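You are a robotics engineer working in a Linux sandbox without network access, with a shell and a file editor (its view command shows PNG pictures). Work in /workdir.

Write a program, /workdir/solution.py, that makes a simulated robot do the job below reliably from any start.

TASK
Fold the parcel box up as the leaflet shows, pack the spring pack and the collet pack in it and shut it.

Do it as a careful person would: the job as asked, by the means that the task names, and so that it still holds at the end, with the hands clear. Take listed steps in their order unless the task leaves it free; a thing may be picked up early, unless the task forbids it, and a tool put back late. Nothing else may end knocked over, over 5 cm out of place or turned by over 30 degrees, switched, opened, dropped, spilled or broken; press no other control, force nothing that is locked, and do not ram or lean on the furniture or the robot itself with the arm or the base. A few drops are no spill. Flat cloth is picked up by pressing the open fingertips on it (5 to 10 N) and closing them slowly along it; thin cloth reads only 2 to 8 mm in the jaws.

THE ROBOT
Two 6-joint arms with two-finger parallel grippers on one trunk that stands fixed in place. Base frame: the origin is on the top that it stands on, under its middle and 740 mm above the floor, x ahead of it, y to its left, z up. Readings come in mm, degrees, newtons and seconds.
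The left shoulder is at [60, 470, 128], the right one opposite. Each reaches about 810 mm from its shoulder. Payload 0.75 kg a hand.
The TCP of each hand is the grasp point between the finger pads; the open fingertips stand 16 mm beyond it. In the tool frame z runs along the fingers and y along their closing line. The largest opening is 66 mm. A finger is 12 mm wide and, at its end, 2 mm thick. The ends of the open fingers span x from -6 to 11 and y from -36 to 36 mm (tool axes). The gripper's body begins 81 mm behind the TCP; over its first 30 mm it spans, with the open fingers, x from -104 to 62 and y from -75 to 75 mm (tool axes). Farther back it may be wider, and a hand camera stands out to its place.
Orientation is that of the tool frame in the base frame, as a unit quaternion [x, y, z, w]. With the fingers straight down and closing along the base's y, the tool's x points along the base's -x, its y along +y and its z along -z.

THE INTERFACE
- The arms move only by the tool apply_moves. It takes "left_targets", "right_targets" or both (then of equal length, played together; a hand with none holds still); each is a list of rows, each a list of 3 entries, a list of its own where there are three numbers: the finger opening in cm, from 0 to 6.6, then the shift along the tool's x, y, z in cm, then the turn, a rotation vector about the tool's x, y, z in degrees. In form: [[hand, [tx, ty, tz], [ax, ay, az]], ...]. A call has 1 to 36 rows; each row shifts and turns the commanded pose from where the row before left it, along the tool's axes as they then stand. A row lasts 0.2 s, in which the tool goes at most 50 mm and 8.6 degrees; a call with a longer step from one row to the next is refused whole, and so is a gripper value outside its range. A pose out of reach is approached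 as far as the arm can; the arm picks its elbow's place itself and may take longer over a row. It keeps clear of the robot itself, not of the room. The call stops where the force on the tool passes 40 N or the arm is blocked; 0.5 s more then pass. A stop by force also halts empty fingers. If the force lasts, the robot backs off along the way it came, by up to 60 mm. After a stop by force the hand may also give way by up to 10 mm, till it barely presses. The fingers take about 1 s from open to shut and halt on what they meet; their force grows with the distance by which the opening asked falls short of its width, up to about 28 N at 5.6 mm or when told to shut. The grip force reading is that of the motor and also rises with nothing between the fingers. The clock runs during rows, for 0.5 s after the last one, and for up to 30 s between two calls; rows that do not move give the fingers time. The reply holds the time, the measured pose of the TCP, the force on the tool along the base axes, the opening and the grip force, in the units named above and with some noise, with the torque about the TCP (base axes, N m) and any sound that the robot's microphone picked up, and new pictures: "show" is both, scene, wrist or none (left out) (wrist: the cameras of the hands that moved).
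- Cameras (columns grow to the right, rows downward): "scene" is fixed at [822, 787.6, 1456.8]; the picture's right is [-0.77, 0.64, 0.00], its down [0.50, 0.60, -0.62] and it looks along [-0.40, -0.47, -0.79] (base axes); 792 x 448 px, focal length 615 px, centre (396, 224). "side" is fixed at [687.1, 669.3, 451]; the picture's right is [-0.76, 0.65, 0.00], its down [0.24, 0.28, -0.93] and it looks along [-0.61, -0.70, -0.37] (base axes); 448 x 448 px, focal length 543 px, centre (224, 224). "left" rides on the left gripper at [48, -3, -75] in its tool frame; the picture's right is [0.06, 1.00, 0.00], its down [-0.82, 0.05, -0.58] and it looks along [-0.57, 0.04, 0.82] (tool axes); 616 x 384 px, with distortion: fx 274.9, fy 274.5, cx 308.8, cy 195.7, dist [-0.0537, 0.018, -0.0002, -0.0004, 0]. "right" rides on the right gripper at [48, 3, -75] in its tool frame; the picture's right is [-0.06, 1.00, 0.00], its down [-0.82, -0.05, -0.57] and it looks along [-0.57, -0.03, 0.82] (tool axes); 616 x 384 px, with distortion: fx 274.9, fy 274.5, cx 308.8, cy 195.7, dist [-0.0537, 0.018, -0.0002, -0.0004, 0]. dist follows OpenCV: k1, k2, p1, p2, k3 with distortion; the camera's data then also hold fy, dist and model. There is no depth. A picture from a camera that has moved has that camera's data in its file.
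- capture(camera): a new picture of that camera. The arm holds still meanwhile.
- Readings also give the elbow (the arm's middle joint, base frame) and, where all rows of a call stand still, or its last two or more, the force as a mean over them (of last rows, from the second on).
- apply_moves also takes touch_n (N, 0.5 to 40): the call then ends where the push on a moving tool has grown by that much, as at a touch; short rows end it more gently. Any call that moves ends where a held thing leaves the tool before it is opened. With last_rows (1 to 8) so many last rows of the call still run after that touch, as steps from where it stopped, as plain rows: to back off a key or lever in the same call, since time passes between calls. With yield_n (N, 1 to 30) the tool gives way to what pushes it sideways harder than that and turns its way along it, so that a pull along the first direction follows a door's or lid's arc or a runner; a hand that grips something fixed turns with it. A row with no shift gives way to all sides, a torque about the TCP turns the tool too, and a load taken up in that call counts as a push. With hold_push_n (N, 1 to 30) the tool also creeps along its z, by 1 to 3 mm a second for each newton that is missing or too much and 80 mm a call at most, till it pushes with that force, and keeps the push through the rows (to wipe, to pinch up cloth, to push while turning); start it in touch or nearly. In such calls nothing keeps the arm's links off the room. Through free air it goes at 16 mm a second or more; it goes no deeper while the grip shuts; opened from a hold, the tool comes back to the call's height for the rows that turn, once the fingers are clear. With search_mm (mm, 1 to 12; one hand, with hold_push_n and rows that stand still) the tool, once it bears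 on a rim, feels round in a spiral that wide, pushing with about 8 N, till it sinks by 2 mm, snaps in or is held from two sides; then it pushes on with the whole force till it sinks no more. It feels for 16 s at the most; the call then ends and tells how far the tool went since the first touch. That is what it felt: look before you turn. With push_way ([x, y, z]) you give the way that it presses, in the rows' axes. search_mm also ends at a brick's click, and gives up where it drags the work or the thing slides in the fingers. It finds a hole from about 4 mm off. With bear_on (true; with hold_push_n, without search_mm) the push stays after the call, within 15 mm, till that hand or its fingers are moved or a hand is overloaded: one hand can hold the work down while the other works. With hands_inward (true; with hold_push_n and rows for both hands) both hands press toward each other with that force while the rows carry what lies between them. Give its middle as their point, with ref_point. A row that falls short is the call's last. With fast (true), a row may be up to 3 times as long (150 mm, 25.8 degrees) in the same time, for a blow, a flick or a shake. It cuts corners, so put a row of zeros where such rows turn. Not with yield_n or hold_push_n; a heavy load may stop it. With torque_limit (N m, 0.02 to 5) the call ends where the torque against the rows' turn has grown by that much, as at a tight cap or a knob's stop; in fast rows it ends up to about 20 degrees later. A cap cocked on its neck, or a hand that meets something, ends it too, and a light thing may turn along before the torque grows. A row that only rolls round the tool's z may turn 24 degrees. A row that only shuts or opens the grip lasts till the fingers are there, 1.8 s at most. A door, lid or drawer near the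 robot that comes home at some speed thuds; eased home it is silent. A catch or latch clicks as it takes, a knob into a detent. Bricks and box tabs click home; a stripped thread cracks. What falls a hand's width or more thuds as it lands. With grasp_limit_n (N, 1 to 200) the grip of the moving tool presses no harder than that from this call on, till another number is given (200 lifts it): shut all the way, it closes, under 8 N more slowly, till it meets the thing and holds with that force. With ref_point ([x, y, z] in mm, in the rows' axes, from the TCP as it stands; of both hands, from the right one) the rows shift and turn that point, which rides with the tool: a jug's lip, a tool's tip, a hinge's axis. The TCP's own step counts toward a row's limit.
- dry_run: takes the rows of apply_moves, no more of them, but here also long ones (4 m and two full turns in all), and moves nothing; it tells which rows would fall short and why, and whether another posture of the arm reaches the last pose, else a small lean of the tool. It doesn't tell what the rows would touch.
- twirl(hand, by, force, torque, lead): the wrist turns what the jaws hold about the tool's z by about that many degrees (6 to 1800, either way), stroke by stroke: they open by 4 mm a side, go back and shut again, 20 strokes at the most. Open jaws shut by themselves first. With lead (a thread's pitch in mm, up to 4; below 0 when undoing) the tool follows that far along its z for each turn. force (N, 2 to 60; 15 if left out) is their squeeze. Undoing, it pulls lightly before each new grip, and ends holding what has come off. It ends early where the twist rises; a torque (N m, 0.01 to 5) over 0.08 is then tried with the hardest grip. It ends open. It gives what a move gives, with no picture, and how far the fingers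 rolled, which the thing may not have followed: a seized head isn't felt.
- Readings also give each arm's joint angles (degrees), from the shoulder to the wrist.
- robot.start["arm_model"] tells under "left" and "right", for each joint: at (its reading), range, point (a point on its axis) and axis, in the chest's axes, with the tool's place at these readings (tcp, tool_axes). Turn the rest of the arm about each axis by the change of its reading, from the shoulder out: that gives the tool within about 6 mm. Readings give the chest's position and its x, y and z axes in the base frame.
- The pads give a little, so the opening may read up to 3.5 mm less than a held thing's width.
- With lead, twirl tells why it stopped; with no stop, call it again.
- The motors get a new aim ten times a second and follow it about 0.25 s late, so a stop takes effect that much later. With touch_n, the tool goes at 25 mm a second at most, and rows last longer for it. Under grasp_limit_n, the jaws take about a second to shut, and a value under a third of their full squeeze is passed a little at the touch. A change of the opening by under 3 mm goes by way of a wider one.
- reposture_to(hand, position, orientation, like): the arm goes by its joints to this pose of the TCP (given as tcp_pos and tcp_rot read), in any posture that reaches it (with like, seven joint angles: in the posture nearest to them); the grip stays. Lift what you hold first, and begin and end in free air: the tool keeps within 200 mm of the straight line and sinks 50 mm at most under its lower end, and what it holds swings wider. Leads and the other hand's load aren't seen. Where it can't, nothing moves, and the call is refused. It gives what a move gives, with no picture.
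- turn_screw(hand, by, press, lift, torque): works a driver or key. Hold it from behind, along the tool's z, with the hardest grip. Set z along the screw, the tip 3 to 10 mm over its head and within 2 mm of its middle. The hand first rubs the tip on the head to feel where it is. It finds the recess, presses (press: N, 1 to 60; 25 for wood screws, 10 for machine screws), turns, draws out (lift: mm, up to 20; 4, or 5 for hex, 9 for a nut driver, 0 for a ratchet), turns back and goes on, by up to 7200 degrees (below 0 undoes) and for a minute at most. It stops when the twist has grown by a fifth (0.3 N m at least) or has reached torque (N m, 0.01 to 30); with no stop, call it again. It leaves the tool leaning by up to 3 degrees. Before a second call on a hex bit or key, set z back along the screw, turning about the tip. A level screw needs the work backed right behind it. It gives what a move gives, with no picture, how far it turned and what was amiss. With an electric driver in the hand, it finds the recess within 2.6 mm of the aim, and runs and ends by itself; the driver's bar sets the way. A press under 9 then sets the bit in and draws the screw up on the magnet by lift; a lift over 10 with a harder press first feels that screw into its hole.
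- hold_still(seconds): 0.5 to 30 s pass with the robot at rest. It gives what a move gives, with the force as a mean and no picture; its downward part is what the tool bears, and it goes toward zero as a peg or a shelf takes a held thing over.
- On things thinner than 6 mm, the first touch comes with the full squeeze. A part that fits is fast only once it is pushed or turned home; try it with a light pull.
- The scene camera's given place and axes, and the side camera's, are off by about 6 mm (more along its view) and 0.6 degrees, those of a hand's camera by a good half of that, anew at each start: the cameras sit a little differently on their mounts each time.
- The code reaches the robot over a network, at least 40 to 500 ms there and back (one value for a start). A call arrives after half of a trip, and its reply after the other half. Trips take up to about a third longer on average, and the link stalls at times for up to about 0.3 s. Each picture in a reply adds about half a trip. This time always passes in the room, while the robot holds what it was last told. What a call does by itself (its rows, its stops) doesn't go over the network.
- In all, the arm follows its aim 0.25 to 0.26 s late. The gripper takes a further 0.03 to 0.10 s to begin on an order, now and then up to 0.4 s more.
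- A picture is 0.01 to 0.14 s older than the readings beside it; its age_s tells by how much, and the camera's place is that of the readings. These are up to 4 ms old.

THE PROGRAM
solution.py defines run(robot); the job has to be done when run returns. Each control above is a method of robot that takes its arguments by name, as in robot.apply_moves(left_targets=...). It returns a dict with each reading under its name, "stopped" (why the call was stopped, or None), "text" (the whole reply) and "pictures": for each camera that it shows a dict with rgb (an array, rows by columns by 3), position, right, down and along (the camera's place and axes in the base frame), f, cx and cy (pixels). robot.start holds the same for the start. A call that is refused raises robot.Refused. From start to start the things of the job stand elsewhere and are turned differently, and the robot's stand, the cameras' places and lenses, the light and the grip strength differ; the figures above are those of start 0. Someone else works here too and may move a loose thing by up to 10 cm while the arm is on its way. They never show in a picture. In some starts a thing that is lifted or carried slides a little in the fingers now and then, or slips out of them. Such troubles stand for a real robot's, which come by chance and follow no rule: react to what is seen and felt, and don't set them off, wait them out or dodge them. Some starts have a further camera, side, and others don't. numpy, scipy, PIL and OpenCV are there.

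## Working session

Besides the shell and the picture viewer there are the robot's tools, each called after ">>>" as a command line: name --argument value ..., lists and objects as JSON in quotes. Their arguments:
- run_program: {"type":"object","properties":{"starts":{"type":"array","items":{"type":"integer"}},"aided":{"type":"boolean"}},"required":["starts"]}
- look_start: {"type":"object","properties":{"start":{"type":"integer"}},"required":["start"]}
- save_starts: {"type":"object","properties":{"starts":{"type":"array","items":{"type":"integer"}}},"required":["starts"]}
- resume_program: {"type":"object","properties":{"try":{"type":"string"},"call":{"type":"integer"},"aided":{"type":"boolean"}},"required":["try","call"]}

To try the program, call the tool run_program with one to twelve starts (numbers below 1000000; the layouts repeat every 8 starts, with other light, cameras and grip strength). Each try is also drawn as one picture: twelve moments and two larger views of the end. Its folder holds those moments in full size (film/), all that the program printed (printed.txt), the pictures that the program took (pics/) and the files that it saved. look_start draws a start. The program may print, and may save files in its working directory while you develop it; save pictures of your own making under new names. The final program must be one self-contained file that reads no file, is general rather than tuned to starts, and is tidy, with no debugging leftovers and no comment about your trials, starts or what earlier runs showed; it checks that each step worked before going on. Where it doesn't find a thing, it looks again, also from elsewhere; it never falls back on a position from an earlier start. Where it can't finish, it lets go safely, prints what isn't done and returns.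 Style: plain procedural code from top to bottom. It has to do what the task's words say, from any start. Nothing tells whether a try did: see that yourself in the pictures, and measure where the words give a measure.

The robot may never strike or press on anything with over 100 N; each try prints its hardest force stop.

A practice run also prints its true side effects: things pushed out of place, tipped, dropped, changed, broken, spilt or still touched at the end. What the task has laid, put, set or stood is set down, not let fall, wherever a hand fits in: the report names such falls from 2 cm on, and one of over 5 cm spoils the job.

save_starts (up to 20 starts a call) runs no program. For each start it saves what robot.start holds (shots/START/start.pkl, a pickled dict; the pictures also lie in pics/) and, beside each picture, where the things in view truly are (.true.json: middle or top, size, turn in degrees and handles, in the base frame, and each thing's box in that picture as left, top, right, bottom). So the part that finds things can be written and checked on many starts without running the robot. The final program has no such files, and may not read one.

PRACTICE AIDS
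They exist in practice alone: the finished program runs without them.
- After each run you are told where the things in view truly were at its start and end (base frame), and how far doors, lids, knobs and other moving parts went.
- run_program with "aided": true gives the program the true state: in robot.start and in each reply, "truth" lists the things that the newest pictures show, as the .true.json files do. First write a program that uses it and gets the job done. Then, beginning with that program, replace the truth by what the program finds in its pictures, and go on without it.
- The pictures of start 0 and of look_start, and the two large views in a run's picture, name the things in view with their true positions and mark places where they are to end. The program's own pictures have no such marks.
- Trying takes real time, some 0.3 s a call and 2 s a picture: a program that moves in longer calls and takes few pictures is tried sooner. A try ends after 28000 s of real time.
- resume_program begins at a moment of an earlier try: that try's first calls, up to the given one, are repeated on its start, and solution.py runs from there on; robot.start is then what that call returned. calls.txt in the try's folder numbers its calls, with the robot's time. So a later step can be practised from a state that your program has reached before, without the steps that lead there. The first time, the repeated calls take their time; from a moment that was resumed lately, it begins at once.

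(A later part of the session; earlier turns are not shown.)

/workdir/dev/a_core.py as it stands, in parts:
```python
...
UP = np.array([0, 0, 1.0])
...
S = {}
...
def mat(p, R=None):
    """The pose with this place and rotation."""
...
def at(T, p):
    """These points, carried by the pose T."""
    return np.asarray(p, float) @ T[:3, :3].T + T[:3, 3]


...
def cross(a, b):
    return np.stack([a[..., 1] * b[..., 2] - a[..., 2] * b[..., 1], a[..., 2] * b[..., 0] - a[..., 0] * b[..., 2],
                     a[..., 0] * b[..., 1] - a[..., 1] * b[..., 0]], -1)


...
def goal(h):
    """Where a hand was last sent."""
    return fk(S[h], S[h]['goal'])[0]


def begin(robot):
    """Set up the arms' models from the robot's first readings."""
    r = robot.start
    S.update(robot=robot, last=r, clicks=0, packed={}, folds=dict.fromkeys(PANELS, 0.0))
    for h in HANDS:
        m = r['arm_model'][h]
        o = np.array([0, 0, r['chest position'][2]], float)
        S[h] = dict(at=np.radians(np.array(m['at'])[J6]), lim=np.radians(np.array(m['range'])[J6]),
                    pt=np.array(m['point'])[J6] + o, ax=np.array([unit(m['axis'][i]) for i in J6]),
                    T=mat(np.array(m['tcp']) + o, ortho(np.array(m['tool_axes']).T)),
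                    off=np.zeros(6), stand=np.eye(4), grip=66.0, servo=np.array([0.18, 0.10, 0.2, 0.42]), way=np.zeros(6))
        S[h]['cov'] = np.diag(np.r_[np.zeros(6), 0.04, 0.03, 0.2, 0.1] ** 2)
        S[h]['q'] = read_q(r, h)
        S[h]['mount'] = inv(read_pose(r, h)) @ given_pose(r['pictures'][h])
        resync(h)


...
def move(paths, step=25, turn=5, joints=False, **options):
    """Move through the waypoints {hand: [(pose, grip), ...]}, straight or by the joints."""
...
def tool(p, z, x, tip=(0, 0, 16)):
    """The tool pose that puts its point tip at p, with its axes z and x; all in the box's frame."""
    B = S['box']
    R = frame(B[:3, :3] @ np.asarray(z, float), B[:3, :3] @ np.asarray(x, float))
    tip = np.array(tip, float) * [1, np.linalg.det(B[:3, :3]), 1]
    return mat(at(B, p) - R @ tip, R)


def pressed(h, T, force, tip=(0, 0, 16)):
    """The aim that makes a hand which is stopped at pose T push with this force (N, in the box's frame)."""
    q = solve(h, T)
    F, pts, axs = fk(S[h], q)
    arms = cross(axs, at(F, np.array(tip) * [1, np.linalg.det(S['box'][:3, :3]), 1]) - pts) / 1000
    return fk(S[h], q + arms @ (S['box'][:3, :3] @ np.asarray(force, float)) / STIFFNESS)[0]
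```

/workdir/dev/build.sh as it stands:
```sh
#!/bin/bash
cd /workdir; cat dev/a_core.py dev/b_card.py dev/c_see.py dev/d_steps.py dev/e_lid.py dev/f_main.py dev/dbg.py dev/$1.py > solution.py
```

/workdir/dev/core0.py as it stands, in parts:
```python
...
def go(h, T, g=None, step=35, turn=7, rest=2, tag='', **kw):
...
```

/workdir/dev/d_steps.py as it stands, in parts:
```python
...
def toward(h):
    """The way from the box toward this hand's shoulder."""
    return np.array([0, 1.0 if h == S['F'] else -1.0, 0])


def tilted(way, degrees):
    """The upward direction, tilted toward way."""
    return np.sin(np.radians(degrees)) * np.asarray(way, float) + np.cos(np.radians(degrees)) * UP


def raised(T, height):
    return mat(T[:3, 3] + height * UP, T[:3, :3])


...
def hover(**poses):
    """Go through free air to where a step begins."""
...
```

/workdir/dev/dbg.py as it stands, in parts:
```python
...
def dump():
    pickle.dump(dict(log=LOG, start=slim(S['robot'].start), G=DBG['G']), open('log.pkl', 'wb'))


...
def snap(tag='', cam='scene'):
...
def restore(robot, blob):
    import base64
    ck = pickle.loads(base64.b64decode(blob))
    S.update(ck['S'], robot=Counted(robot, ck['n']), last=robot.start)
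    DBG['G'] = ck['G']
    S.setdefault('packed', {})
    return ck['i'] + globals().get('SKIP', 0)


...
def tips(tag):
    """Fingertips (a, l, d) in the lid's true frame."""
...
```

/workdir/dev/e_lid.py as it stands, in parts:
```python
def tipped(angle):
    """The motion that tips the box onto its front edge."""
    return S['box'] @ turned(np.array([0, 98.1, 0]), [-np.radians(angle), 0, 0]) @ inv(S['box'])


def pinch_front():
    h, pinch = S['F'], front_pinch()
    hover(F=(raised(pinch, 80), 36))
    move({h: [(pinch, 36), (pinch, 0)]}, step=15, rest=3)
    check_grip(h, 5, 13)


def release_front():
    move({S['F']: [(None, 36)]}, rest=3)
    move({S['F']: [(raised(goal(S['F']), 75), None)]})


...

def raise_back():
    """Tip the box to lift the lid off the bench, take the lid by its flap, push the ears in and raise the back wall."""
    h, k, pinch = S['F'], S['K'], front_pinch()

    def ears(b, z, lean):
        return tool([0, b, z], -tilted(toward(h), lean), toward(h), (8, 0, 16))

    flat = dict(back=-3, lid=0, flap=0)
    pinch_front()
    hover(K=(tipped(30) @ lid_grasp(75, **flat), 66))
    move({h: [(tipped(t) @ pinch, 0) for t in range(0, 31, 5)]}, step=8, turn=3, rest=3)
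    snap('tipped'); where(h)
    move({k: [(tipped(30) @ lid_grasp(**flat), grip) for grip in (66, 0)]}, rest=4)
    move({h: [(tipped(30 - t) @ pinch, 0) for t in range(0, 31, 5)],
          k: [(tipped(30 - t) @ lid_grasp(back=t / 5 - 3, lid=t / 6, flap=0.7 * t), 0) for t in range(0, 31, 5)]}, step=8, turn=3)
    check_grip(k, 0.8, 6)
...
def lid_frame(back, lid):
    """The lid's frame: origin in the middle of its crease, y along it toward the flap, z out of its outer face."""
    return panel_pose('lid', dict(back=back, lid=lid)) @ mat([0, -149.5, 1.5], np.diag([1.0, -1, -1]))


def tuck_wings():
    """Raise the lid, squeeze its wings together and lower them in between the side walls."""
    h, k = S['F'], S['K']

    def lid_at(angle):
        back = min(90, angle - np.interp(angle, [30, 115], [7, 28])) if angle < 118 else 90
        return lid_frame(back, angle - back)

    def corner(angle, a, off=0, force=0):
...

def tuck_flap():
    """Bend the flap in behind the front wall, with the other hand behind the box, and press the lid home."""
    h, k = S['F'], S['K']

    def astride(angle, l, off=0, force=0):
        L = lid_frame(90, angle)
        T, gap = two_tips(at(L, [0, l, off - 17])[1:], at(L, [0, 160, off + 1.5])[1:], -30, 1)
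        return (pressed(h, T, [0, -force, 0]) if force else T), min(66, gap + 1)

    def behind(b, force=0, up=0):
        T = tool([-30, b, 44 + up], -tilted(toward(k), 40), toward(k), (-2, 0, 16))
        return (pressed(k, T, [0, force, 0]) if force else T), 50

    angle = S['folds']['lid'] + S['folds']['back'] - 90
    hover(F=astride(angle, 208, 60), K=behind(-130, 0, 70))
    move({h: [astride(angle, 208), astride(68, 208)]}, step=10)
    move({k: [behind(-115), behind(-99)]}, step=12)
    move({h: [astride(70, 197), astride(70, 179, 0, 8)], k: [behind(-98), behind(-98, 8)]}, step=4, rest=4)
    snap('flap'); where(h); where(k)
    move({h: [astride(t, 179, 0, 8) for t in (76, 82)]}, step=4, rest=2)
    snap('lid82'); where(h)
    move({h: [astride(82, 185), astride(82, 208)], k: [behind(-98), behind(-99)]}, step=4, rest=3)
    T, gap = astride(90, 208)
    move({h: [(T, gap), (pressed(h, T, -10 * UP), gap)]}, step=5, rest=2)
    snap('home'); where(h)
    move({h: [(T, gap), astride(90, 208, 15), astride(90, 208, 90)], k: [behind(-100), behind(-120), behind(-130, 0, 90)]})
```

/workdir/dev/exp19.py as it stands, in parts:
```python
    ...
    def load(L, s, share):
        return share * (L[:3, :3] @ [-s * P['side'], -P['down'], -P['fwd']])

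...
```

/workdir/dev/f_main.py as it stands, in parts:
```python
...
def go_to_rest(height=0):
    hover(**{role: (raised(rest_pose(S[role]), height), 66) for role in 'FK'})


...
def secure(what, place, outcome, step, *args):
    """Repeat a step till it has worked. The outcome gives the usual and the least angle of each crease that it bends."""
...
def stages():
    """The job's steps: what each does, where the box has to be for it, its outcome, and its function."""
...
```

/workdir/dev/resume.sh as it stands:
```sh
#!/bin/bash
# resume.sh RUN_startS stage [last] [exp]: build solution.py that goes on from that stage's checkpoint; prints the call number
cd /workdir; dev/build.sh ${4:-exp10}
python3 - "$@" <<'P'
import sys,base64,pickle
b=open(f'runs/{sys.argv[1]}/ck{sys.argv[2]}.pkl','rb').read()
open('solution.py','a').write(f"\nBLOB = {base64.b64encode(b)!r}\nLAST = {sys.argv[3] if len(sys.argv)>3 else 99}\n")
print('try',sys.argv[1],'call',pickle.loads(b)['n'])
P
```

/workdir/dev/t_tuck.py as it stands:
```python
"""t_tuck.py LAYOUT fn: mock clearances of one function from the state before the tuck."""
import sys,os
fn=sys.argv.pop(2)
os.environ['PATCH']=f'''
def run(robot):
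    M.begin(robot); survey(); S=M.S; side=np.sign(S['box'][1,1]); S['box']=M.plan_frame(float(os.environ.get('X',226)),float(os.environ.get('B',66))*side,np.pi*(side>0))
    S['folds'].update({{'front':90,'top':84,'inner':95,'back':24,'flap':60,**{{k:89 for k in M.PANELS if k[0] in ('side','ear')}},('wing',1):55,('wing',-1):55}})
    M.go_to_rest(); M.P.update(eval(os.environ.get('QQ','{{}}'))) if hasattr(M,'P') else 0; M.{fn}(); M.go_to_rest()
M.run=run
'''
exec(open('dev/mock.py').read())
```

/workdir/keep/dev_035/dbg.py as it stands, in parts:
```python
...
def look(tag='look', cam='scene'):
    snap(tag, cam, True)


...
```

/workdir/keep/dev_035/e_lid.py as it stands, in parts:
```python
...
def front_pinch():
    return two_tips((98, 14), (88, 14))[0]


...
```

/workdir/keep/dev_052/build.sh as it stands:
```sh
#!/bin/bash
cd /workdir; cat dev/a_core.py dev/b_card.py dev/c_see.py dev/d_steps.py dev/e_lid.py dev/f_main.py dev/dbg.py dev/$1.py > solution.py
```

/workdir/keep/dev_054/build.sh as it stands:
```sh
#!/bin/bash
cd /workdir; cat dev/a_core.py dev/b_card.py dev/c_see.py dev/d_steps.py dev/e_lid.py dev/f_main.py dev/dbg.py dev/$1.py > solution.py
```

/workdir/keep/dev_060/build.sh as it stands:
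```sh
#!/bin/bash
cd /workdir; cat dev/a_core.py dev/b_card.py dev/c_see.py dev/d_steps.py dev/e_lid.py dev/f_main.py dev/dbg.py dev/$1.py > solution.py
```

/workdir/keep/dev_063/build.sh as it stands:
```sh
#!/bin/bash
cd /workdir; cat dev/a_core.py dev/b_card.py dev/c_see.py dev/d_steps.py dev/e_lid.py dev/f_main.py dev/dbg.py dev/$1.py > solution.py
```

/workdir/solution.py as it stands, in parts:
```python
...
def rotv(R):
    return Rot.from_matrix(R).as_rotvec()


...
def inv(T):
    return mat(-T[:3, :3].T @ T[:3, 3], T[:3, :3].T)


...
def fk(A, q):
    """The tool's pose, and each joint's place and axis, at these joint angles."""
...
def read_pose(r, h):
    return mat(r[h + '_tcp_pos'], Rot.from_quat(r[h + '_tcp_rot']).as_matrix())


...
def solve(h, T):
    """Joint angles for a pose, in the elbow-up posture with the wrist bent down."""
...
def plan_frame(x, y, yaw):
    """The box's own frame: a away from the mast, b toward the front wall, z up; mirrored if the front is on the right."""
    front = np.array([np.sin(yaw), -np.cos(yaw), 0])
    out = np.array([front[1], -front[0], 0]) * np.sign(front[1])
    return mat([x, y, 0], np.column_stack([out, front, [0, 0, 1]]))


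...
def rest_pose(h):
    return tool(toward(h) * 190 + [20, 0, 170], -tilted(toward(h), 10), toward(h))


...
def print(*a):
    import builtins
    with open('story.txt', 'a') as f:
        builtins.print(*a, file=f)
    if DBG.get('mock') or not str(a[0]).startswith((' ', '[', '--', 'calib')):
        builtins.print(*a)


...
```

```bash
cd /workdir; cat dev/t_lib.py dev/t_look.py | head -120; cat dev/mock.py | head -150
```

```text
import sys,pickle,importlib.util,numpy as np,time,cv2,glob
sys.path.insert(0,'dev')
from util import LAY
sp=importlib.util.spec_from_file_location('sol','solution.py'); M=importlib.util.module_from_spec(sp); sp.loader.exec_module(M)
globals().update({k:getattr(M,k) for k in dir(M) if not k.startswith('__')})
def err(B,T):
    D=inv(T)@B; return np.r_[D[:2,3],np.degrees(np.arctan2(D[1,0],D[0,0]))].round(2)
def load(run):
    D=pickle.load(open(glob.glob(f'runs/{run}*/log.pkl')[0] if '_' not in run else f'runs/{run}/log.pkl','rb'))
    for r in [D['start']]+[l['r'] for l in D['log']]:
        for p in (r.get('pictures') or {}).values():
            if np.ndim(p['rgb'])<3: p['rgb']=cv2.imdecode(p['rgb'],1)[:,:,::-1].copy()
    class R: start=D['start']
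    begin(R); S['folds']={k:0. for k in PANELS}; DBG['G']=D.get('G',np.eye(4))
    return D['log']
def overlay(v,T,box,folds,sc=1,flip=True):
    im=cv2.resize(np.uint8(np.clip(v['rgb'][:,:,::-1],0,255)),None,fx=sc,fy=sc,interpolation=cv2.INTER_CUBIC if sc>=1 else cv2.INTER_AREA)
    panel,local,uv,n,clear=outline(v,T,all_panels(box,folds))
    f,real=find_edges(v,uv,n,2.5) if len(uv) else ([],[])
    for u,r,d,k in zip(uv,real,f,n):
        cv2.circle(im,tuple(np.int32(((u+.5)*sc-.5)*16)),14,(0,int(255*r),int(255*(1-r))),-1,cv2.LINE_AA,4)
    return im[::-1,::-1].copy() if flip else im
def cached(run):
    D=pickle.load(open(f'cache/{run}.pkl','rb'))
    shots=D['shots'] if D['shots']['left'] else pickle.load(open('cache/049_start31.pkl','rb'))['shots']
    tr={h:camera_traits([p for q,p in shots[h]]) for h in HANDS}
    for l in D['looks']: l['views']=[make_view(l['pics'][h],l['cams'][h],*tr[h]) for h in HANDS]
    return D['looks']
def sheet(ims,cols,name='m.png'):
    h=max(i.shape[0] for i in ims); w=max(i.shape[1] for i in ims)
    ims=[cv2.copyMakeBorder(i,0,h-i.shape[0],0,w-i.shape[1],0) for i in ims]
    while len(ims)%cols: ims.append(ims[0]*0)
    cv2.imwrite(name,np.vstack([np.hstack(ims[i:i+cols]) for i in range(0,len(ims),cols)]))
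"""t_look.py [runs]: errors of the look on cached looks."""
import sys,os; sys.path.insert(0,'dev')
from t_lib import *
runs=sys.argv[1:] or sorted(f[:-4] for f in os.listdir('cache'))
from multiprocessing import Pool
def one(run):
    out=[]
    for l in cached(run):
        if l['B'] is None: continue
        t=time.process_time(); folds,box=l['expected']
        cr=list(l['creases'])
        if cr==['front']: cr=['front','top','inner']
        if 'lid' in cr and folds['back']>80 and folds['lid']<80: cr+=[('wing',1),('wing',-1)]
        if 'front' in cr and folds['front']>80: folds={**folds,'top':84,'inner':95}
        if folds['top']==70: folds={**folds,'top':61}
        cr=[k for k in PANELS if k in cr]; l['creases']=cr
        if os.environ.get('SHIFT'):
            rs=np.random.RandomState(l['n']); box=shifted(box,*rs.uniform(-1,1,3)*np.array([1,1,.003])*float(os.environ['SHIFT']))
        gs=[folds,l['before']] if cr else [folds]
        if os.environ.get('SWAP'): gs=gs[-1:]
        q,B,f=locate(l['views'],box,gs,cr); fit=dict(box=B,folds=f)
        e=err(fit['box'],l['B']); ea={k:fit['folds'][k]-l['truth'][k] for k in l['creases']}
        sc,n=support(l['views'],fit['box'],fit['folds'])
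        out.append((run,l['n'],e,ea,sc/max(n,1),time.process_time()-t,l['truth']['inner']>80,err(l['B'],box),{k:l['truth'][k] for k in ea}))
    return out
R=sum(Pool(2).map(one,runs),[])
for run,n,e,ea,q,t,lat,mv,tr in R:
    if np.abs(e[:2]).max()>float(os.environ.get('TOL',2.2)) or abs(e[2])>.9 or any(abs(v)>6 for v in ea.values()) or q<.25:
        print(run,n,e,f'q{q:.2f}','mv',mv.round(),*[f'{short(k)}:{tr[k]:.0f}{v:+.0f}' for k,v in ea.items()])
for lat in (False,True):
    E=np.array([r[2] for r in R if r[6]==lat and np.abs(r[2]).max()<6]); print(lat,len(E),'mean',E.mean(0).round(2).tolist(),'sd',E.std(0).round(2).tolist(),'q',np.percentile([r[4] for r in R if r[6]==lat],[5,50,95]).round(2).tolist())
print('time',np.mean([r[5] for r in R]))
"""Run solution.py on a kinematic stand-in and print the small clearances of each call."""
import sys,pickle,importlib.util,numpy as np
sys.path.insert(0,'dev')
from util import LAY
from scipy.spatial import cKDTree
from scipy.spatial.transform import Rotation as Rot
sp=importlib.util.spec_from_file_location('sol','solution.py'); M=importlib.util.module_from_spec(sp); sp.loader.exec_module(M)
def boxpts(x0,x1,y0,y1,z0,z1,d=7):
    g=np.stack(np.meshgrid(*[np.linspace(a,b,max(2,int((b-a)/d)+1)) for a,b in((x0,x1),(y0,y1),(z0,z1))],indexing='ij'),-1)
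    m=np.ones(g.shape[:3],bool); m[1:-1,1:-1,1:-1]=False; return g[m]
BODY=dict(rail=boxpts(-37,25,-75,75,-104,-76),cam=boxpts(25,62,-22,22,-96,-72),big=np.vstack([boxpts(-110,-55,-22,22,-140,-92),boxpts(-55,-30,-15,15,-130,-105)]),motor=boxpts(-35,35,-35,35,-180,-104),wrist=boxpts(-40,40,-40,40,-235,-180,10))
def fingers(g):
    P=[]
    for z in np.arange(16,-77,-4.):
        x0,x1=np.interp(-z,[-16,52],[-3,-28]),np.interp(-z,[-16,52],[9,28]); y0=np.interp(-z,[-16,55],[0,6.5]); y1=np.interp(-z,[-16,35,55],[1.5,23,27])
        p=boxpts(x0,x1,y0,y1,z,z,4)+[0,g/2,0]; P+=[p,p*[1,-1,1]]
    return np.unique(np.vstack(P),axis=0)
def cardpts(name):
    import cv2
    poly=np.array(M.PANELS[name][3],np.float32); P=[]
    for a,b in zip(poly,np.roll(poly,1,0)): P+=list(np.linspace(a,b,int(np.linalg.norm(a-b)/3)+2))
    P+=[(x,y) for x in np.arange(poly[:,0].min(),poly[:,0].max(),4) for y in np.arange(poly[:,1].min(),poly[:,1].max(),4) if cv2.pointPolygonTest(poly,(float(x),float(y)),False)>0]
    return cKDTree(np.c_[np.array(P),np.full(len(P),1.5)])
CARD={k:cardpts(k) for k in M.PANELS}
class Refused(Exception): pass
class Robot:
    mock=True; Refused=Refused
    def __init__(s,n,pose=None):
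        s.start=pickle.load(open(f'shots/{n}/start.pkl','rb')); s.start['mock']=True; x,y,a=pose or LAY[n%8]; s.box=M.plan_frame(x,y,np.radians(a)); s.folds={}; s.front=n%8==7; s.r=dict(s.start); s.r['pictures']={}; s.n=0; s.t=0
    def apply_moves(s,**k): return s.r
    def hold_still(s,**k): return s.r
R=Robot(int(sys.argv[1]),[float(x) for x in sys.argv[2].split(',')] if len(sys.argv)>2 else None)
import os
for kv in os.environ.get('FOLDS','').split():
    k,v=kv.split('=')
    for n in M.PANELS:
        if n==k or n[0]==k: R.folds[n]=float(v)
def play(tracks,rest=1,free=(),tag='',**o):
    S=M.S; worst={}; S['last']=R.r; n=len(next(iter(tracks.values()))); R.n+=1; R.t+=.2*(n+rest)+.5
    def put(k,d,lim=12):
        if d<lim: worst[k]=min(worst.get(k,99),d)
    for i in range(n):
        for h in tracks:
            S[h]['goal'],S[h]['grip']=tracks[h][i]; S[h]['q']=S[h]['goal']-S[h]['off']
            m=np.degrees(np.minimum(S[h]['goal']-S[h]['lim'][:,0],S[h]['lim'][:,1]-S[h]['goal']))
            put(f'{h[0]}.j{m.argmin()+1}',m.min(),5)
            if abs(S[h]['goal'][4])<.2: put(f'{h[0]}.wrist-straight',np.degrees(abs(S[h]['goal'][4])))
        if i%2 and i<n-1: continue
        W={}
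        for h in M.HANDS:
            T,pts,_=M.fk(S[h],S[h]['goal']); W[h]={p:M.at(T,v) for p,v in dict(BODY,fing=fingers(S[h]['grip'])).items()}
            u=M.unit(pts[4]-pts[3]); e=M.frame(u,[.01,.02,1]); W[h]['arm']=pts[4]+boxpts(-33,33,-33,33,-270,0,14)@e.T
        for p,v in W['left'].items():
            t=cKDTree(v)
            for q,w in W['right'].items(): put(f'l.{p}-r.{q}',t.query(w,distance_upper_bound=15)[0].min())
        for h in tracks:
            for p,v in W[h].items():
                rr=np.hypot(v[:,0],v[:,1]); put(f'{h[0]}.{p}-mast',min((rr-22).min(),np.hypot(np.maximum(rr-46,0),np.maximum(v[:,2]-75,0)).min()),22)
                for y in (470,-470): put(f'{h[0]}.{p}-base',np.hypot(np.maximum(np.hypot(v[:,0]-60,v[:,1]-y)-55,0),np.maximum(v[:,2]-170,0)).min())
                if p!='fing': put(f'{h[0]}.{p}-table',v[:,2].min())
                if R.front:
                    w=M.at(M.inv(M.mat([475,-22,0],M.rotm([0,0,np.radians(4)]))),v)
                    put(f'{h[0]}.{p}-leaflet',np.linalg.norm(np.maximum(0,np.c_[(-96.5+.364*w[:,2]-w[:,0])*.94,np.abs(w[:,1])-210,w[:,2]-265]),axis=1).min(),22)
                if not R.front: put(f'{h[0]}.{p}-behind',(v[:,0]+70+.36*v[:,2]).min())
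                if p in('arm','wrist') and v[:,2].min()>300: continue
                loc=M.at(M.inv(S['box']),v)
                for k,t in CARD.items():
                    if p=='fing' and not sys._getframe(1).f_locals.get('joints'): continue
                    put(f'{h[0]}.{p}-{M.short(k)}',t.query(M.at(M.inv(M.panel_pose(k,S['folds'])),loc),distance_upper_bound=15)[0].min()-1.5,8)
    if os.environ.get('Q'): print(R.n,*[(h[0],np.degrees(S[h]['goal']).round()) for h in tracks])
    if worst: print(R.n,[f.f_code.co_name+':'+str(f.f_lineno) for f in (sys._getframe(2),sys._getframe(3)) if f.f_code.co_name not in ('hover','hold_down')][0],' '.join(f'{k}={v:.0f}' for k,v in worst.items()))
    return True
M.play=play; M.pressed=lambda h,T,*a,**k:T; M.dump=lambda:None; M.DBG['mock']=True
PK={0:((79,306,-155),(217,252,161)),1:((13,286,165),(231,302,-177)),2:((42,240,-176),(198,307,-153)),3:((67,313,-155),(200,322,-144)),4:((49,296,148),(267,272,178)),5:((4,331,149),(189,345,-164)),6:((-2,275,139),(223,327,151)),7:((270,-292,-15),(34,-340,22))}
def survey():
    S=M.S; S['box']=R.box; S['F'],S['K']=M.HANDS if R.box[1,1]>0 else M.HANDS[::-1]
    for h in M.HANDS: S[h]['goal']=S[h]['q']=np.radians(M.SURVEY[-1])
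    return True
NOW={}
def pack_at(name):
    x,y,a=(eval(os.environ['PACKS']) if 'PACKS' in os.environ else PK[int(sys.argv[1])%8])[name!='spring']
    return NOW.setdefault(name,M.mat([x,y,0],M.rotm([0,0,np.radians(a)])))
def find_pack(name):
    M.go_to_rest()
    if os.environ.get('SEEK'):
        for x in (130,0): M.hover(F=M.over_pack(M.mat([x,270*M.S['box'][1,1],0]),190))
    P=pack_at(name); M.hover(F=M.over_pack(P,115)); return P,None
_dp,_cp=M.draw_pack,M.carry_pack
def draw_pack(P,shift):
    _dp(P,shift); print('draw',P[:2,3],shift); P[:3,3]+=shift
def carry_pack(name,P):
    NOW[name]=_cp(name,P); return NOW[name]
M.draw_pack=draw_pack; M.carry_pack=carry_pack; M.see_pack=lambda v,name,*a:pack_at(name); M.glance=lambda h:[None]
M.survey=survey; M.look=lambda g,*a:(M.go_to_rest(),M.S.update(folds=dict(g[0]),clicks=2)); M.check_grip=lambda *a:None; M.find_pack=find_pack
for h in M.HANDS: R.r[h+'_grip_width']=46
_st=M.stages
if os.environ.get('FROM'):
    _sec=M.secure; _n=[0]
    def sec(*a):
        _n[0]+=1; M.play=play if _n[0]>int(os.environ['FROM']) else quick; _sec(*a)
    def quick(tracks,**o):
        for h,t in tracks.items():
            if t: M.S[h]['goal'],M.S[h]['grip']=t[-1]; M.S[h]['q']=t[-1][0]
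    M.secure=sec
exec(os.environ.get('PATCH',''))
M.run(R); print('calls',R.n,'time',round(R.t))
```

```bash
cd /workdir; python3 - <<'P'
s=open('dev/e_lid.py').read()
i,j=s.index('def tuck_wings():'),s.index('def tuck_flap():')
new='''def raised_lid(angle):
    """The lid's frame when it is lifted to this angle from the bench; the back wall takes most of the angle, till it stands."""
    back = min(90, angle - np.interp(angle, [30, 115], [7, 28]))
    return lid_frame(back, angle - back)


def lid_corner(angle, a, force=0, off=0):
    """The lid hand astride the lid's far corner: one fingertip behind the lid, the other on the wing, a from the middle."""
    L, depth = raised_lid(angle), np.interp(angle, [30, 80], [8, 31])
    slant, dive = np.radians(np.interp(angle, [30, 115, 150], [66, 20, -10])), np.arcsin((depth + 1.5) / 66)
    line, out = np.array([np.cos(dive), 0, -np.sin(dive)]), np.array([np.sin(dive), 0, np.cos(dive)])
    z = -np.cos(slant) * out - np.sin(slant) * np.array([0, 1, 0])
    x = np.cross(z, line)
    T = tool(at(L, [a, 146, off - depth] - 33 * line), L[:3, :3] @ z, L[:3, :3] @ x * -np.sign(x[1]), (3, 0, 16))
    return pressed(S['K'], T, [-force, 0, 0]), 66


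def lid_flank(angle, a, force=0):
    """The front hand's shut fingers laid across the near wing, as far as its crease, a from the lid's middle."""
    T = tool(at(raised_lid(angle), [-a, 126, -4]), [0.4, -0.77, -0.5], [0.14, 0.6, -0.8], (3, 0, 16))
    return pressed(S['F'], T, [force, 0, 0]), 0


def tuck_wings():
    """Raise the lid, squeeze its wings together and lower them in between the side walls."""
    h, k = S['F'], S['K']
    under, pinch = lid_corner(30, 125, 0, 25)[0], front_pinch()
    tip = np.clip((34 - S['folds']['back'] - S['folds']['lid']) / 2, 0, 12)
    pinch_front()
    hover(K=(raised(under @ mat([0, 0, -70]), 165), 66))
    move({h: [(tipped(tip) @ pinch, 0)]}, turn=3)
    move({k: [(under @ mat([0, 0, -70]), 66), (under, 66)]})
    move({h: [(pinch, 0)], k: [lid_corner(30, 125)]}, step=8, turn=3)
    # Going past the angle and back takes the spring out of the lid, which would push the box away once it is let go.
    move({k: [lid_corner(t, np.interp(t, [30, 100], [125, 117])) for t in (*np.linspace(35, 123, 15), 115)]}, step=15, turn=4)
    release_front()
    hover(F=(lid_flank(115, 122)[0] @ mat([0, 0, -70]), 0))
    move({h: [lid_flank(115, 122)]}, free=[h])
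    tips('beside')  # DEBUG
    move({h: [lid_flank(115, 93, 2)], k: [lid_corner(115, 104, 2)]}, step=5)
    tips('half')  # DEBUG
    move({h: [lid_flank(115, 90, 6)], k: [lid_corner(115, 83, 6)]}, step=5, rest=2)
    tips('squeezed')  # DEBUG
    angles = np.linspace(115, 152, 10)
    move({h: [lid_flank(t, 90, 6) for t in angles], k: [lid_corner(t, 83, 6) for t in angles]}, step=8, turn=3)
    tips('lowered')  # DEBUG
    move({h: [lid_flank(152, 92), lid_flank(152, 115)], k: [lid_corner(152, 90), lid_corner(152, 100)]}, step=8)
    move({h: [(raised(goal(h), 90), None)], k: [lid_corner(135, 105), lid_corner(110, 180)]})


'''
open('dev/e_lid.py','w').write(s[:i]+new+s[j:])
P
dev/build.sh exp10; for xb in "220 57" "232 75" "220 75" "232 57"; do set -- $xb; echo X=$1 B=$2; X=$1 B=$2 python3 dev/t_tuck.py 5 tuck_wings 2>&1 | tail -12 | cut -c1-220; done
```

```text
X=220 B=57
12 tuck_wings:1327 l.big-mast=10
13 tuck_wings:1329 l.rail-mast=21 l.big-mast=13
calls 18 time 50
X=232 B=75
calls 18 time 51
X=220 B=75
calls 18 time 51
X=232 B=57
12 tuck_wings:1327 l.rail-mast=21 l.big-mast=18
13 tuck_wings:1329 l.rail-mast=21 l.big-mast=22
calls 18 time 50
```

```bash
cd /workdir; grep -l "out of reach" runs/*/story.txt runs/*/printed.txt 2>/dev/null | head -20; grep -h "STOP.*out of reach" runs/*/story.txt runs/*/printed.txt 2>/dev/null | cut -c1-260 | sort | uniq -c | sort -rn | head -20; cp dev/e_lid.py /tmp/e_new.py; cp keep/dev_063/e_lid.py dev/e_lid.py; dev/build.sh exp10; sed -i 's/rr-46,0),np.maximum(v\[:,2\]-75,0)).min()),22)/rr-46,0),np.maximum(v[:,2]-75,0)).min()),float(os.environ.get("MAST",22)))/' dev/mock.py; MAST=45 X=220 B=57 python3 dev/t_tuck.py 5 tuck_wings; MAST=30 python3 dev/mock.py 5 | grep mast | cut -c1-200; cp /tmp/e_new.py dev/e_lid.py; dev/build.sh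 exp10;  MAST=45 X=220 B=57 python3 dev/t_tuck.py 5 tuck_wings
```

```text
runs/038_start29/story.txt
runs/050_start31/story.txt
runs/059_start53/story.txt
runs/002_start7/printed.txt
runs/003_start7/printed.txt
runs/036_start16/printed.txt
runs/036_start17/printed.txt
runs/036_start18/printed.txt
runs/036_start23/printed.txt
runs/038_start29/printed.txt
runs/050_start31/printed.txt
runs/059_start53/printed.txt
      3 STOP None ["right hand out of reach, approached as far as the arm can: row 2 (row 2: the arm would meet the robot's body; short by 7.0 mm and 0.0 degrees)"]
      2 STOP None ["right hand out of reach, approached as far as the arm can: row 8 (row 8: the arm would meet the robot's body; short by 7.0 mm and 1.0 degrees)"]
      2 STOP None ["right hand out of reach, approached as far as the arm can: row 2 (row 2: the arm would meet the robot's body; short by 6.0 mm and 0.0 degrees)"]
      2 STOP None ["right hand out of reach, approached as far as the arm can: row 2 (row 2: the arm would meet the robot's body; short by 3.0 mm and 0.0 degrees)"]
      2 STOP None ["right hand out of reach, approached as far as the arm can: row 2 (row 2: the arm would meet the robot's body; short by 20.0 mm and 1.0 degrees)"]
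      1 STOP None ["right hand out of reach, approached as far as the arm can: row 3 (row 3: the arm would meet the robot's body; short by 6.0 mm and 1.0 degrees)"]
      1 STOP None ["right hand out of reach, approached as far as the arm can: row 3 (row 3: the arm would meet the robot's body; short by 4.0 mm and 0.0 degrees)"]
      1 STOP None ["right hand out of reach, approached as far as the arm can: row 3 (row 3: the arm would meet the robot's body; short by 23.0 mm and 3.0 degrees)"]
      1 STOP None ["right hand out of reach, approached as far as the arm can: row 2 (row 2: the arm would meet the robot's body; short by 22.0 mm and 1.0 degrees)"]
      1 STOP None ["right hand out of reach, approached as far as the arm can: row 2 (row 2: the arm would meet the robot's body; short by 11.0 mm and 0.0 degrees)"]
      1 STOP None ["right hand out of reach, approached as far as the arm can: row 13 (row 13: the arm would meet the robot's body; short by 3.0 mm and 0.0 degrees)"]
      1 STOP None ["right hand out of reach, approached as far as the arm can: row 11 (row 11: the arm would meet the robot's body; short by 4.0 mm and 1.0 degrees)"]
      1 STOP None ["right hand out of reach, approached as far as the arm can: row 1 (row 1: the arm would meet the robot's body; short by 4.0 mm and 0.0 degrees)"]
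      1  STOP None ["left hand out of reach, approached as far as the arm can: row 7 (row 7: the arm would meet the robot's body; short by 6.0 mm and 1.0 degrees)"]
11 tuck_wings:1323 l.rail-mast=40 l.big-mast=35
12 tuck_wings:1324 l.big-mast=14 l.rail-mast=26
13 tuck_wings:1325 l.rail-mast=25 l.big-mast=18
14 tuck_wings:1328 l.rail-mast=32 l.big-mast=44
calls 17 time 47
48 fold_side:816 r.rail-mast=20 r.big-mast=26
49 fold_side:818 r.rail-mast=26
69 fold_ear:897 l.big-mast=24
70 fold_ear:898 l.big-mast=18
72 go_to_rest:1378 l.big-mast=29
270 tuck_wings:1324 l.big-mast=24
271 tuck_wings:1325 l.big-mast=28
12 tuck_wings:1327 l.big-mast=10 l.rail-mast=23 l.fing-mast=38
13 tuck_wings:1329 l.rail-mast=21 l.big-mast=13 l.fing-mast=41
14 tuck_wings:1331 l.rail-mast=24 l.big-mast=33
15 tuck_wings:1334 l.rail-mast=25 l.big-mast=35
calls 18 time 50
```

```bash
cd /workdir; cat dev/exp16.py | head -40; ls runs | tail -40; ls runs/059_start48
```

```text
def run(robot):
    begin(Counted(robot))
    h='left'; S['F'],S['K']=HANDS; S['box']=plan_frame(226,66,np.pi)
    hover(F=(tool([-130,200,140],-UP,[-1,0,0]),66))
    o=S[h]['pt'][0]*[1,1,0]
    print(' lim',np.degrees(S[h]['lim']).round().tolist(),o)
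    def probe(az,lean,roll,g,z=20,skew=0):
        out=np.array([np.cos(np.radians(az)),np.sin(np.radians(az)),0])
        way=rotm([0,0,np.radians(skew)])@out
        R=frame(-tilted(way,lean),-way)@rotm([0,0,np.radians(roll)])
        rows=[];cur=S[h]['cmd']
        for r,zz in ((210,150),(210,z),(50,z)):
            T=mat(o+r*out+zz*UP-R@[3,0,16],R)
            D=inv(cur)@T; cur=T; rows.append([g/10,(D[:3,3]/10).tolist(),np.degrees(rotv(D[:3,:3])).tolist()])
        try: t=robot.dry_run(left_targets=rows)['text']
        except robot.Refused as e: t='REF '+str(e)
        m=re.findall(r'row (\d): [^;]*?(body|reach|limit|joint|itself)[^;]*; short by ([\d.]+)',t)
        return 'ok' if 'short' not in t else '/'.join(f'{a}{b[0]}{float(c)+50*(a=="3"):.0f}' for a,b,c in m[:1]) or t[40:120]
    for lean,roll,g in [(10,0,0),(25,0,0),(25,0,66),(25,90,0),(25,90,66),(25,180,0),(35,0,0),(45,0,0),(55,0,0)]:
        print(' ',lean,roll,g,*[probe(az,lean,roll,g) for az in range(-150,-14,15)])
    for z in (5,12,30,45,60):
        print('  z',z,*[probe(az,25,0,0,z) for az in range(-150,-14,15)])
    for skew in (-60,-30,30,60):
        print('  skew',skew,*[probe(az,35,0,0,20,skew) for az in range(-150,-14,15)])
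055_start108
055_start109
055_start110
055_start111
056_start43
057_start43
058_start43
059_start48
059_start49
059_start50
059_start51
059_start52
059_start53
059_start54
059_start55
060_start56
060_start57
061_start2
062_start53
063_start58
063_start59
063_start60
063_start61
063_start62
063_start63
063_start64
063_start65
063_start66
063_start67
063_start68
063_start69
064_start58
064_start69
065_start69
066_start69
067_start69
068_start69
069_start69
070_start69
071_start69
calls.txt
ck0.pkl
ck1.pkl
ck10.pkl
ck11.pkl
ck12.pkl
ck13.pkl
ck14.pkl
ck2.pkl
ck3.pkl
ck4.pkl
ck5.pkl
ck6.pkl
ck7.pkl
ck8.pkl
ck9.pkl
film
film.png
log.pkl
pics
printed.txt
solution.py
story.txt
```

```bash
cd /workdir; cat > dev/exp21.py <<'E'


def run(robot):
    import base64
    cks = pickle.loads(base64.b64decode(ARMS))
    S.update(robot=robot)
    for n, ck in enumerate(cks):
        S.update(ck)
        h, side = S['F'], np.sign(S['box'][1, 1])

        def probe(x, b):
            S['box'] = plan_frame(x, b * side, np.pi * (side > 0))
            rows, cur = [], read_pose(robot.start, h)
            for T in (rest_pose(h), raised(front_pinch(), 75), lid_flank(115, 122)[0] @ mat([0, 0, -70]), lid_flank(115, 122)[0]):
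                T = inv(S[h]['stand']) @ fk(S[h], solve(h, T) - S[h]['off'])[0]
                D = inv(cur) @ T; cur = T
                rows.append([0, (D[:3, 3] / 10).tolist(), np.degrees(rotv(D[:3, :3])).tolist()])
            t = robot.dry_run(**{h + '_targets': rows})['text']
            m = re.findall(r'row (\d): [^;]*?(body|reach|limit|joint|itself)[^;]*; short by ([\d.]+)', t)
            return 'ok' if 'short' not in t else '/'.join(f'{a}{b[0]}{float(c):.0f}' for a, b, c in m[:2]) or t[40:120]
        print('layout', n, *[f'{x}:{probe(x, 57)}' for x in (226, 220, 214, 208, 202, 196, 190, 180)])
E
dev/build.sh exp21; python3 - <<'P'
import pickle,base64
L=[]
for s in range(48,56):
    ck=pickle.load(open(f'runs/059_start{s}/ck5.pkl','rb'))['S']
    L.append({k:ck[k] for k in ('left','right','box','F','K')})
    for h in ('left','right'): L[-1][h]={k:v for k,v in L[-1][h].items() if k!='traits'}
open('solution.py','a').write(f"\nARMS = {base64.b64encode(pickle.dumps(L))!r}\n")
P
wc -c solution.py
```

```text
133235 solution.py
```

>>> run_program --starts '[2]' --aided true

```text
start 2: the program ran to its end; ended at 4 s after 64 calls; force stops 0; side effects: none; picture: runs/072_start2/film.png
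truly, at the start (base frame, mm): parcel box middle [190.0, -6.0, 2.0], turned 177.0 degrees; spring pack middle [42.0, 240.0, 9.0], turned -176.0 degrees; parcel box inside top [190.0, -8.0, 3.0], turned 177.0 degrees; collet pack middle [198.0, 307.0, 9.0], turned -153.0 degrees; parcel box left lid wing middle [284.0, -257.0, 2.0], turned to 0.0 degrees (shut 90.0, open 0.0); parcel box lid flap middle [170.0, -360.0, 2.0], turned to 0.0 degrees (shut 90.0, open 0.0); parcel box inner wall middle [201.0, 176.0, 2.0], turned to -0.0 degrees (shut 90.0, open 0.0); parcel box lid middle [176.0, -247.0, 2.0], turned to 0.0 degrees (shut 90.0, open 0.0); parcel box wall top middle [199.0, 147.0, 2.0], turned to -0.0 degrees (shut 90.0, open 0.0); parcel box left front ear middle [315.0, 110.0, 2.0], turned to -0.0 degrees (shut 90.0, open 0.0); parcel box front wall middle [197.0, 117.0, 2.0], turned to -0.0 degrees (shut 90.0, open 0.0); parcel box left back ear middle [301.0, -135.0, 2.0], turned to 0.0 degrees (shut 90.0, open 0.0); parcel box right front ear middle [79.0, 123.0, 2.0], turned to -0.0 degrees (shut 90.0, open 0.0); parcel box right lid wing middle [68.0, -244.0, 2.0], turned to 0.0 degrees (shut 90.0, open 0.0)
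truly, at the end (base frame, mm): parcel box middle [190.0, -6.0, 2.0], turned 177.0 degrees; spring pack middle [42.0, 240.0, 9.0], turned -176.0 degrees; parcel box inside top [190.0, -8.0, 3.0], turned 177.0 degrees; collet pack middle [198.0, 307.0, 9.0], turned -153.0 degrees; parcel box left lid wing middle [284.0, -257.0, 2.0], turned to 0.0 degrees (shut 90.0, open 0.0); parcel box lid flap middle [170.0, -360.0, 2.0], turned to 0.0 degrees (shut 90.0, open 0.0); parcel box inner wall middle [201.0, 176.0, 2.0], turned to -0.0 degrees (shut 90.0, open 0.0); parcel box lid middle [176.0, -247.0, 2.0], turned to 0.0 degrees (shut 90.0, open 0.0); parcel box wall top middle [199.0, 147.0, 2.0], turned to -0.0 degrees (shut 90.0, open 0.0); parcel box left front ear middle [315.0, 110.0, 2.0], turned to -0.0 degrees (shut 90.0, open 0.0); parcel box front wall middle [197.0, 117.0, 2.0], turned to -0.0 degrees (shut 90.0, open 0.0); parcel box left back ear middle [301.0, -135.0, 2.0], turned to 0.0 degrees (shut 90.0, open 0.0); parcel box right front ear middle [79.0, 123.0, 2.0], turned to -0.0 degrees (shut 90.0, open 0.0); parcel box right lid wing middle [68.0, -244.0, 2.0], turned to 0.0 degrees (shut 90.0, open 0.0)
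truly, parts that move: parcel box left lid wing turns from 90 (shut) to 0 (open) degrees: 0 at the start, 0 to 0 on the way, 0 at the end; parcel box lid flap turns from 90 (shut) to 0 (open) degrees: 0 at the start, 0 to 0 on the way, 0 at the end; parcel box inner wall turns from 90 (shut) to 0 (open) degrees: -0 at the start, -0 to -0 on the way, -0 at the end; parcel box lid turns from 90 (shut) to 0 (open) degrees: 0 at the start, 0 to 0 on the way, 0 at the end; parcel box wall top turns from 90 (shut) to 0 (open) degrees: -0 at the start, -0 to -0 on the way, -0 at the end; parcel box left front ear turns from 90 (shut) to 0 (open) degrees: -0 at the start, -0 to -0 on the way, -0 at the end; parcel box front wall turns from 90 (shut) to 0 (open) degrees: -0 at the start, -0 to -0 on the way, -0 at the end; parcel box left back ear turns from 90 (shut) to 0 (open) degrees: 0 at the start, 0 to 0 on the way, 0 at the end
layout 0 226:ok 220:ok 214:ok 208:ok 202:ok 196:ok 190:ok 180:ok
layout 1 226:ok 220:ok 214:ok 208:ok 202:ok 196:ok 190:ok 180:ok
layout 2 226:ok 220:ok 214:ok 208:ok 202:ok 196:ok 190:ok 180:ok
layout 3 226:ok 220:ok 214:ok 208:ok 202:ok 196:ok 190:ok 180:ok
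layout 4 226:ok 220:ok 214:ok 208:ok 202:ok 196:ok 190:ok 180:4b9
layout 5 226:ok 220:ok 214:ok 208:ok 202:ok 196:ok 190:ok 180:ok
layout 6 226:ok 220:ok 214:ok 208:ok 202:ok 196:ok 190:ok 180:ok
layout 7 226:ok 220:ok 214:ok 208:ok 202:ok 196:ok 190:ok 180:ok
```

```bash
cd /workdir; python3 - <<'P'
s=open('dev/e_lid.py').read()
old=s[s.index("    def ears(b, z, lean):"):s.index("    flat = dict(back=-3")]
s=s.replace(old,'')
s=s.replace('''def raise_back():''','''def ears(b, z, lean):
    """The pose in which the front hand's half-open fingers bear on both back ears, with their tips at (b, z)."""
    return tool([0, b, z], -tilted(toward(S['F']), lean), toward(S['F']), (8, 0, 16))


def raise_back():''')
s=s.replace('''def tuck_wings():''','''def free_back():
    """Push in the ears, which come out over the back wall when the lid falls open, and lift the wall behind them."""
    h, k = S['F'], S['K']
    release_front()
    hover(F=(ears(-135, 90, 22), 56))
    move({h: [(ears(-138, 25, 12), 56)]}, free=[h])
    move({h: [(pressed(h, ears(-136, 4, lean), -6 * UP, (8, 0, 16)), 56) for lean in (12, 28, 45)]}, step=6, turn=4)
    snap('leant')
    move({h: [(ears(-128, 20, 45), 56)], k: [lid_corner(t, 125) for t in (38, 46)]}, step=5, rest=2)
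    snap('lifted')
    move({h: [(None, 10)]}, rest=3)
    move({h: [(ears(-70, 80, 35), 10)]})
    snap('left')
    pinch_front()


def tuck_wings():''')
s=s.replace('''    tip = np.clip((34 - S['folds']['back'] - S['folds']['lid']) / 2, 0, 12)
''','''    tip = 12 if S['fallen'] else np.clip((34 - S['folds']['back'] - S['folds']['lid']) / 2, 0, 12)
''')
s=s.replace('''    # Going past the angle''','''    if S['fallen']:
        free_back()
    start = 50 if S['fallen'] else 35
    S['fallen'] = True
    S['folds'].update(back=6, lid=18)
    # Going past the angle''').replace("np.linspace(35, 123, 15)","np.linspace(start, 123, 15)")
open('dev/e_lid.py','w').write(s)
s=open('dev/a_core.py').read()
s=s.replace("clicks=0, packed={},","clicks=0, packed={}, fallen=False,")
open('dev/a_core.py','w').write(s)
s=open('dev/dbg.py').read()
s=s.replace("    S.setdefault('packed', {})\n","    S.setdefault('packed', {}); S.setdefault('fallen', False)\n")
open('dev/dbg.py','w').write(s)
P
cat > dev/exp22.py <<'E'


_corner, _flank, WEAK = lid_corner, lid_flank, dict(k=104, f=0, n=1)


def lid_corner(angle, a, force=0, off=0):
    return _corner(angle, max(a, WEAK['k']), 0 if WEAK['k'] else force, off) if WEAK['n'] > 0 else _corner(angle, a, force, off)


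def lid_flank(angle, a, force=0):
    return _flank(angle, max(a, WEAK['f']), 0 if WEAK['f'] else force) if WEAK['n'] > 0 else _flank(angle, a, force)


_tuck = tuck_wings


def tuck_wings():
    try:
        _tuck()
    finally:
        WEAK['n'] -= 1


def run(robot):
    first = restore(robot, BLOB)
    try:
        look([S['folds']])
        for i, (what, *step) in list(enumerate(stages()))[first:]:
            print('--', i, what, S['robot'].n)
            secure(what, *step)
        print('DONE')
    except (Stuck, Mishap) as e:
        print('STUCK', e)
    finally:
        dump()
E
dev/build.sh exp10; cat > /tmp/q.py <<'E'
E
X=226 B=66 python3 - <<'P'
import subprocess,os
s=open('dev/t_tuck.py').read().replace("M.go_to_rest(); M.P","S['fallen']=True; M.go_to_rest(); M.P")
open('dev/t_tuck2.py','w').write(s)
P
python3 dev/t_tuck2.py 5 tuck_wings; dev/resume.sh 064_start69 16 99 exp22
```

```text
22 tuck_wings:1350 l.big-mast=21
calls 28 time 76
try 064_start69 call 353
```

>>> resume_program --try "063_start69" --call 333 --aided true

```text
start 69: the program ran to its end; ended at 1120 s after 99 calls; force stops 0; side effects: none; picture: runs/073_start69/film.png
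truly, at the start (base frame, mm): parcel box middle [212.0, 14.0, 2.0], turned -169.0 degrees; spring pack middle [4.0, 331.0, 9.0], turned 149.0 degrees; parcel box inside top [212.0, 12.0, 3.0], turned -169.0 degrees; collet pack middle [189.0, 345.0, 9.0], turned -164.0 degrees; parcel box lid flap middle [280.0, -334.0, 2.0], turned to 0.0 degrees (shut 90.0, open 0.0); parcel box left front ear middle [304.0, 157.0, 2.0], turned to -0.0 degrees (shut 90.0, open 0.0); parcel box left lid wing middle [364.0, -206.0, 2.0], turned to 0.0 degrees (shut 90.0, open 0.0); parcel box inner wall middle [177.0, 193.0, 2.0], turned to -0.0 degrees (shut 90.0, open 0.0); parcel box lid middle [258.0, -223.0, 2.0], turned to 0.0 degrees (shut 90.0, open 0.0); parcel box wall top middle [182.0, 164.0, 2.0], turned to -0.0 degrees (shut 90.0, open 0.0); parcel box front wall middle [188.0, 135.0, 2.0], turned to -0.0 degrees (shut 90.0, open 0.0); parcel box right lid wing middle [153.0, -247.0, 2.0], turned to 0.0 degrees (shut 90.0, open 0.0); parcel box left side middle [328.0, 36.0, 2.0], turned to 0.0 degrees (shut 90.0, open 0.0); parcel box left back ear middle [351.0, -84.0, 2.0], turned to 0.0 degrees (shut 90.0, open 0.0); parcel box right front ear middle [72.0, 111.0, 2.0], turned to -0.0 degrees (shut 90.0, open 0.0); parcel box back wall middle [235.0, -107.0, 2.0], turned to -0.0 degrees (shut 90.0, open 0.0)
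truly, at the end (base frame, mm): parcel box middle [236.0, 77.0, 2.0], turned -175.0 degrees; spring pack middle [240.0, 42.0, 12.0], turned -174.0 degrees; parcel box inside top [236.0, 75.0, 3.0], turned -175.0 degrees; collet pack middle [235.0, 108.0, 12.0], turned -176.0 degrees; parcel box wall top middle [227.0, 170.0, 55.0], turned to 86.7 degrees (shut 90.0, open 0.0); parcel box front wall middle [227.0, 173.0, 28.0], turned to 89.5 degrees (shut 90.0, open 0.0); parcel box inner wall middle [228.0, 166.0, 29.0], turned to 92.5 degrees (shut 90.0, open 0.0); parcel box lid flap middle [228.0, 163.0, 27.0], turned to 89.2 degrees (shut 90.0, open 0.0); parcel box back wall middle [245.0, -19.0, 28.0], turned to 90.5 degrees (shut 90.0, open 0.0); parcel box left back ear middle [307.0, -11.0, 28.0], turned to 90.0 degrees (shut 90.0, open 0.0); parcel box right back ear middle [182.0, -22.0, 28.0], turned to 90.0 degrees (shut 90.0, open 0.0); parcel box lid middle [236.0, 72.0, 52.0], turned to 91.1 degrees (shut 90.0, open 0.0); parcel box left lid wing middle [323.0, 83.0, 31.0], turned to 88.0 degrees (shut 90.0, open 0.0); parcel box left side middle [327.0, 85.0, 28.0], turned to 89.4 degrees (shut 90.0, open 0.0); parcel box right lid wing middle [149.0, 67.0, 31.0], turned to 88.0 degrees (shut 90.0, open 0.0); parcel box right side middle [144.0, 68.0, 28.0], turned to 89.4 degrees (shut 90.0, open 0.0)
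truly, parts that move: parcel box lid flap turns from 90 (shut) to 0 (open) degrees: 0 at the start, 0 to 123.3 on the way, 89.2 at the end; parcel box left front ear turns from 90 (shut) to 0 (open) degrees: -0 at the start, -0 to 90 on the way, 89.6 at the end; parcel box left lid wing turns from 90 (shut) to 0 (open) degrees: 0 at the start, 0 to 98 on the way, 88 at the end; parcel box inner wall turns from 90 (shut) to 0 (open) degrees: -0 at the start, -0 to 97.3 on the way, 92.5 at the end; parcel box lid turns from 90 (shut) to 0 (open) degrees: 0 at the start, -1.2 to 91.1 on the way, 91.1 at the end; parcel box wall top turns from 90 (shut) to 0 (open) degrees: -0 at the start, -0 to 86.7 on the way, 86.7 at the end; parcel box front wall turns from 90 (shut) to 0 (open) degrees: -0 at the start, -0 to 89.7 on the way, 89.5 at the end; parcel box right lid wing turns from 90 (shut) to 0 (open) degrees: 0 at the start, 0 to 102.4 on the way, 88 at the end
DONE
```

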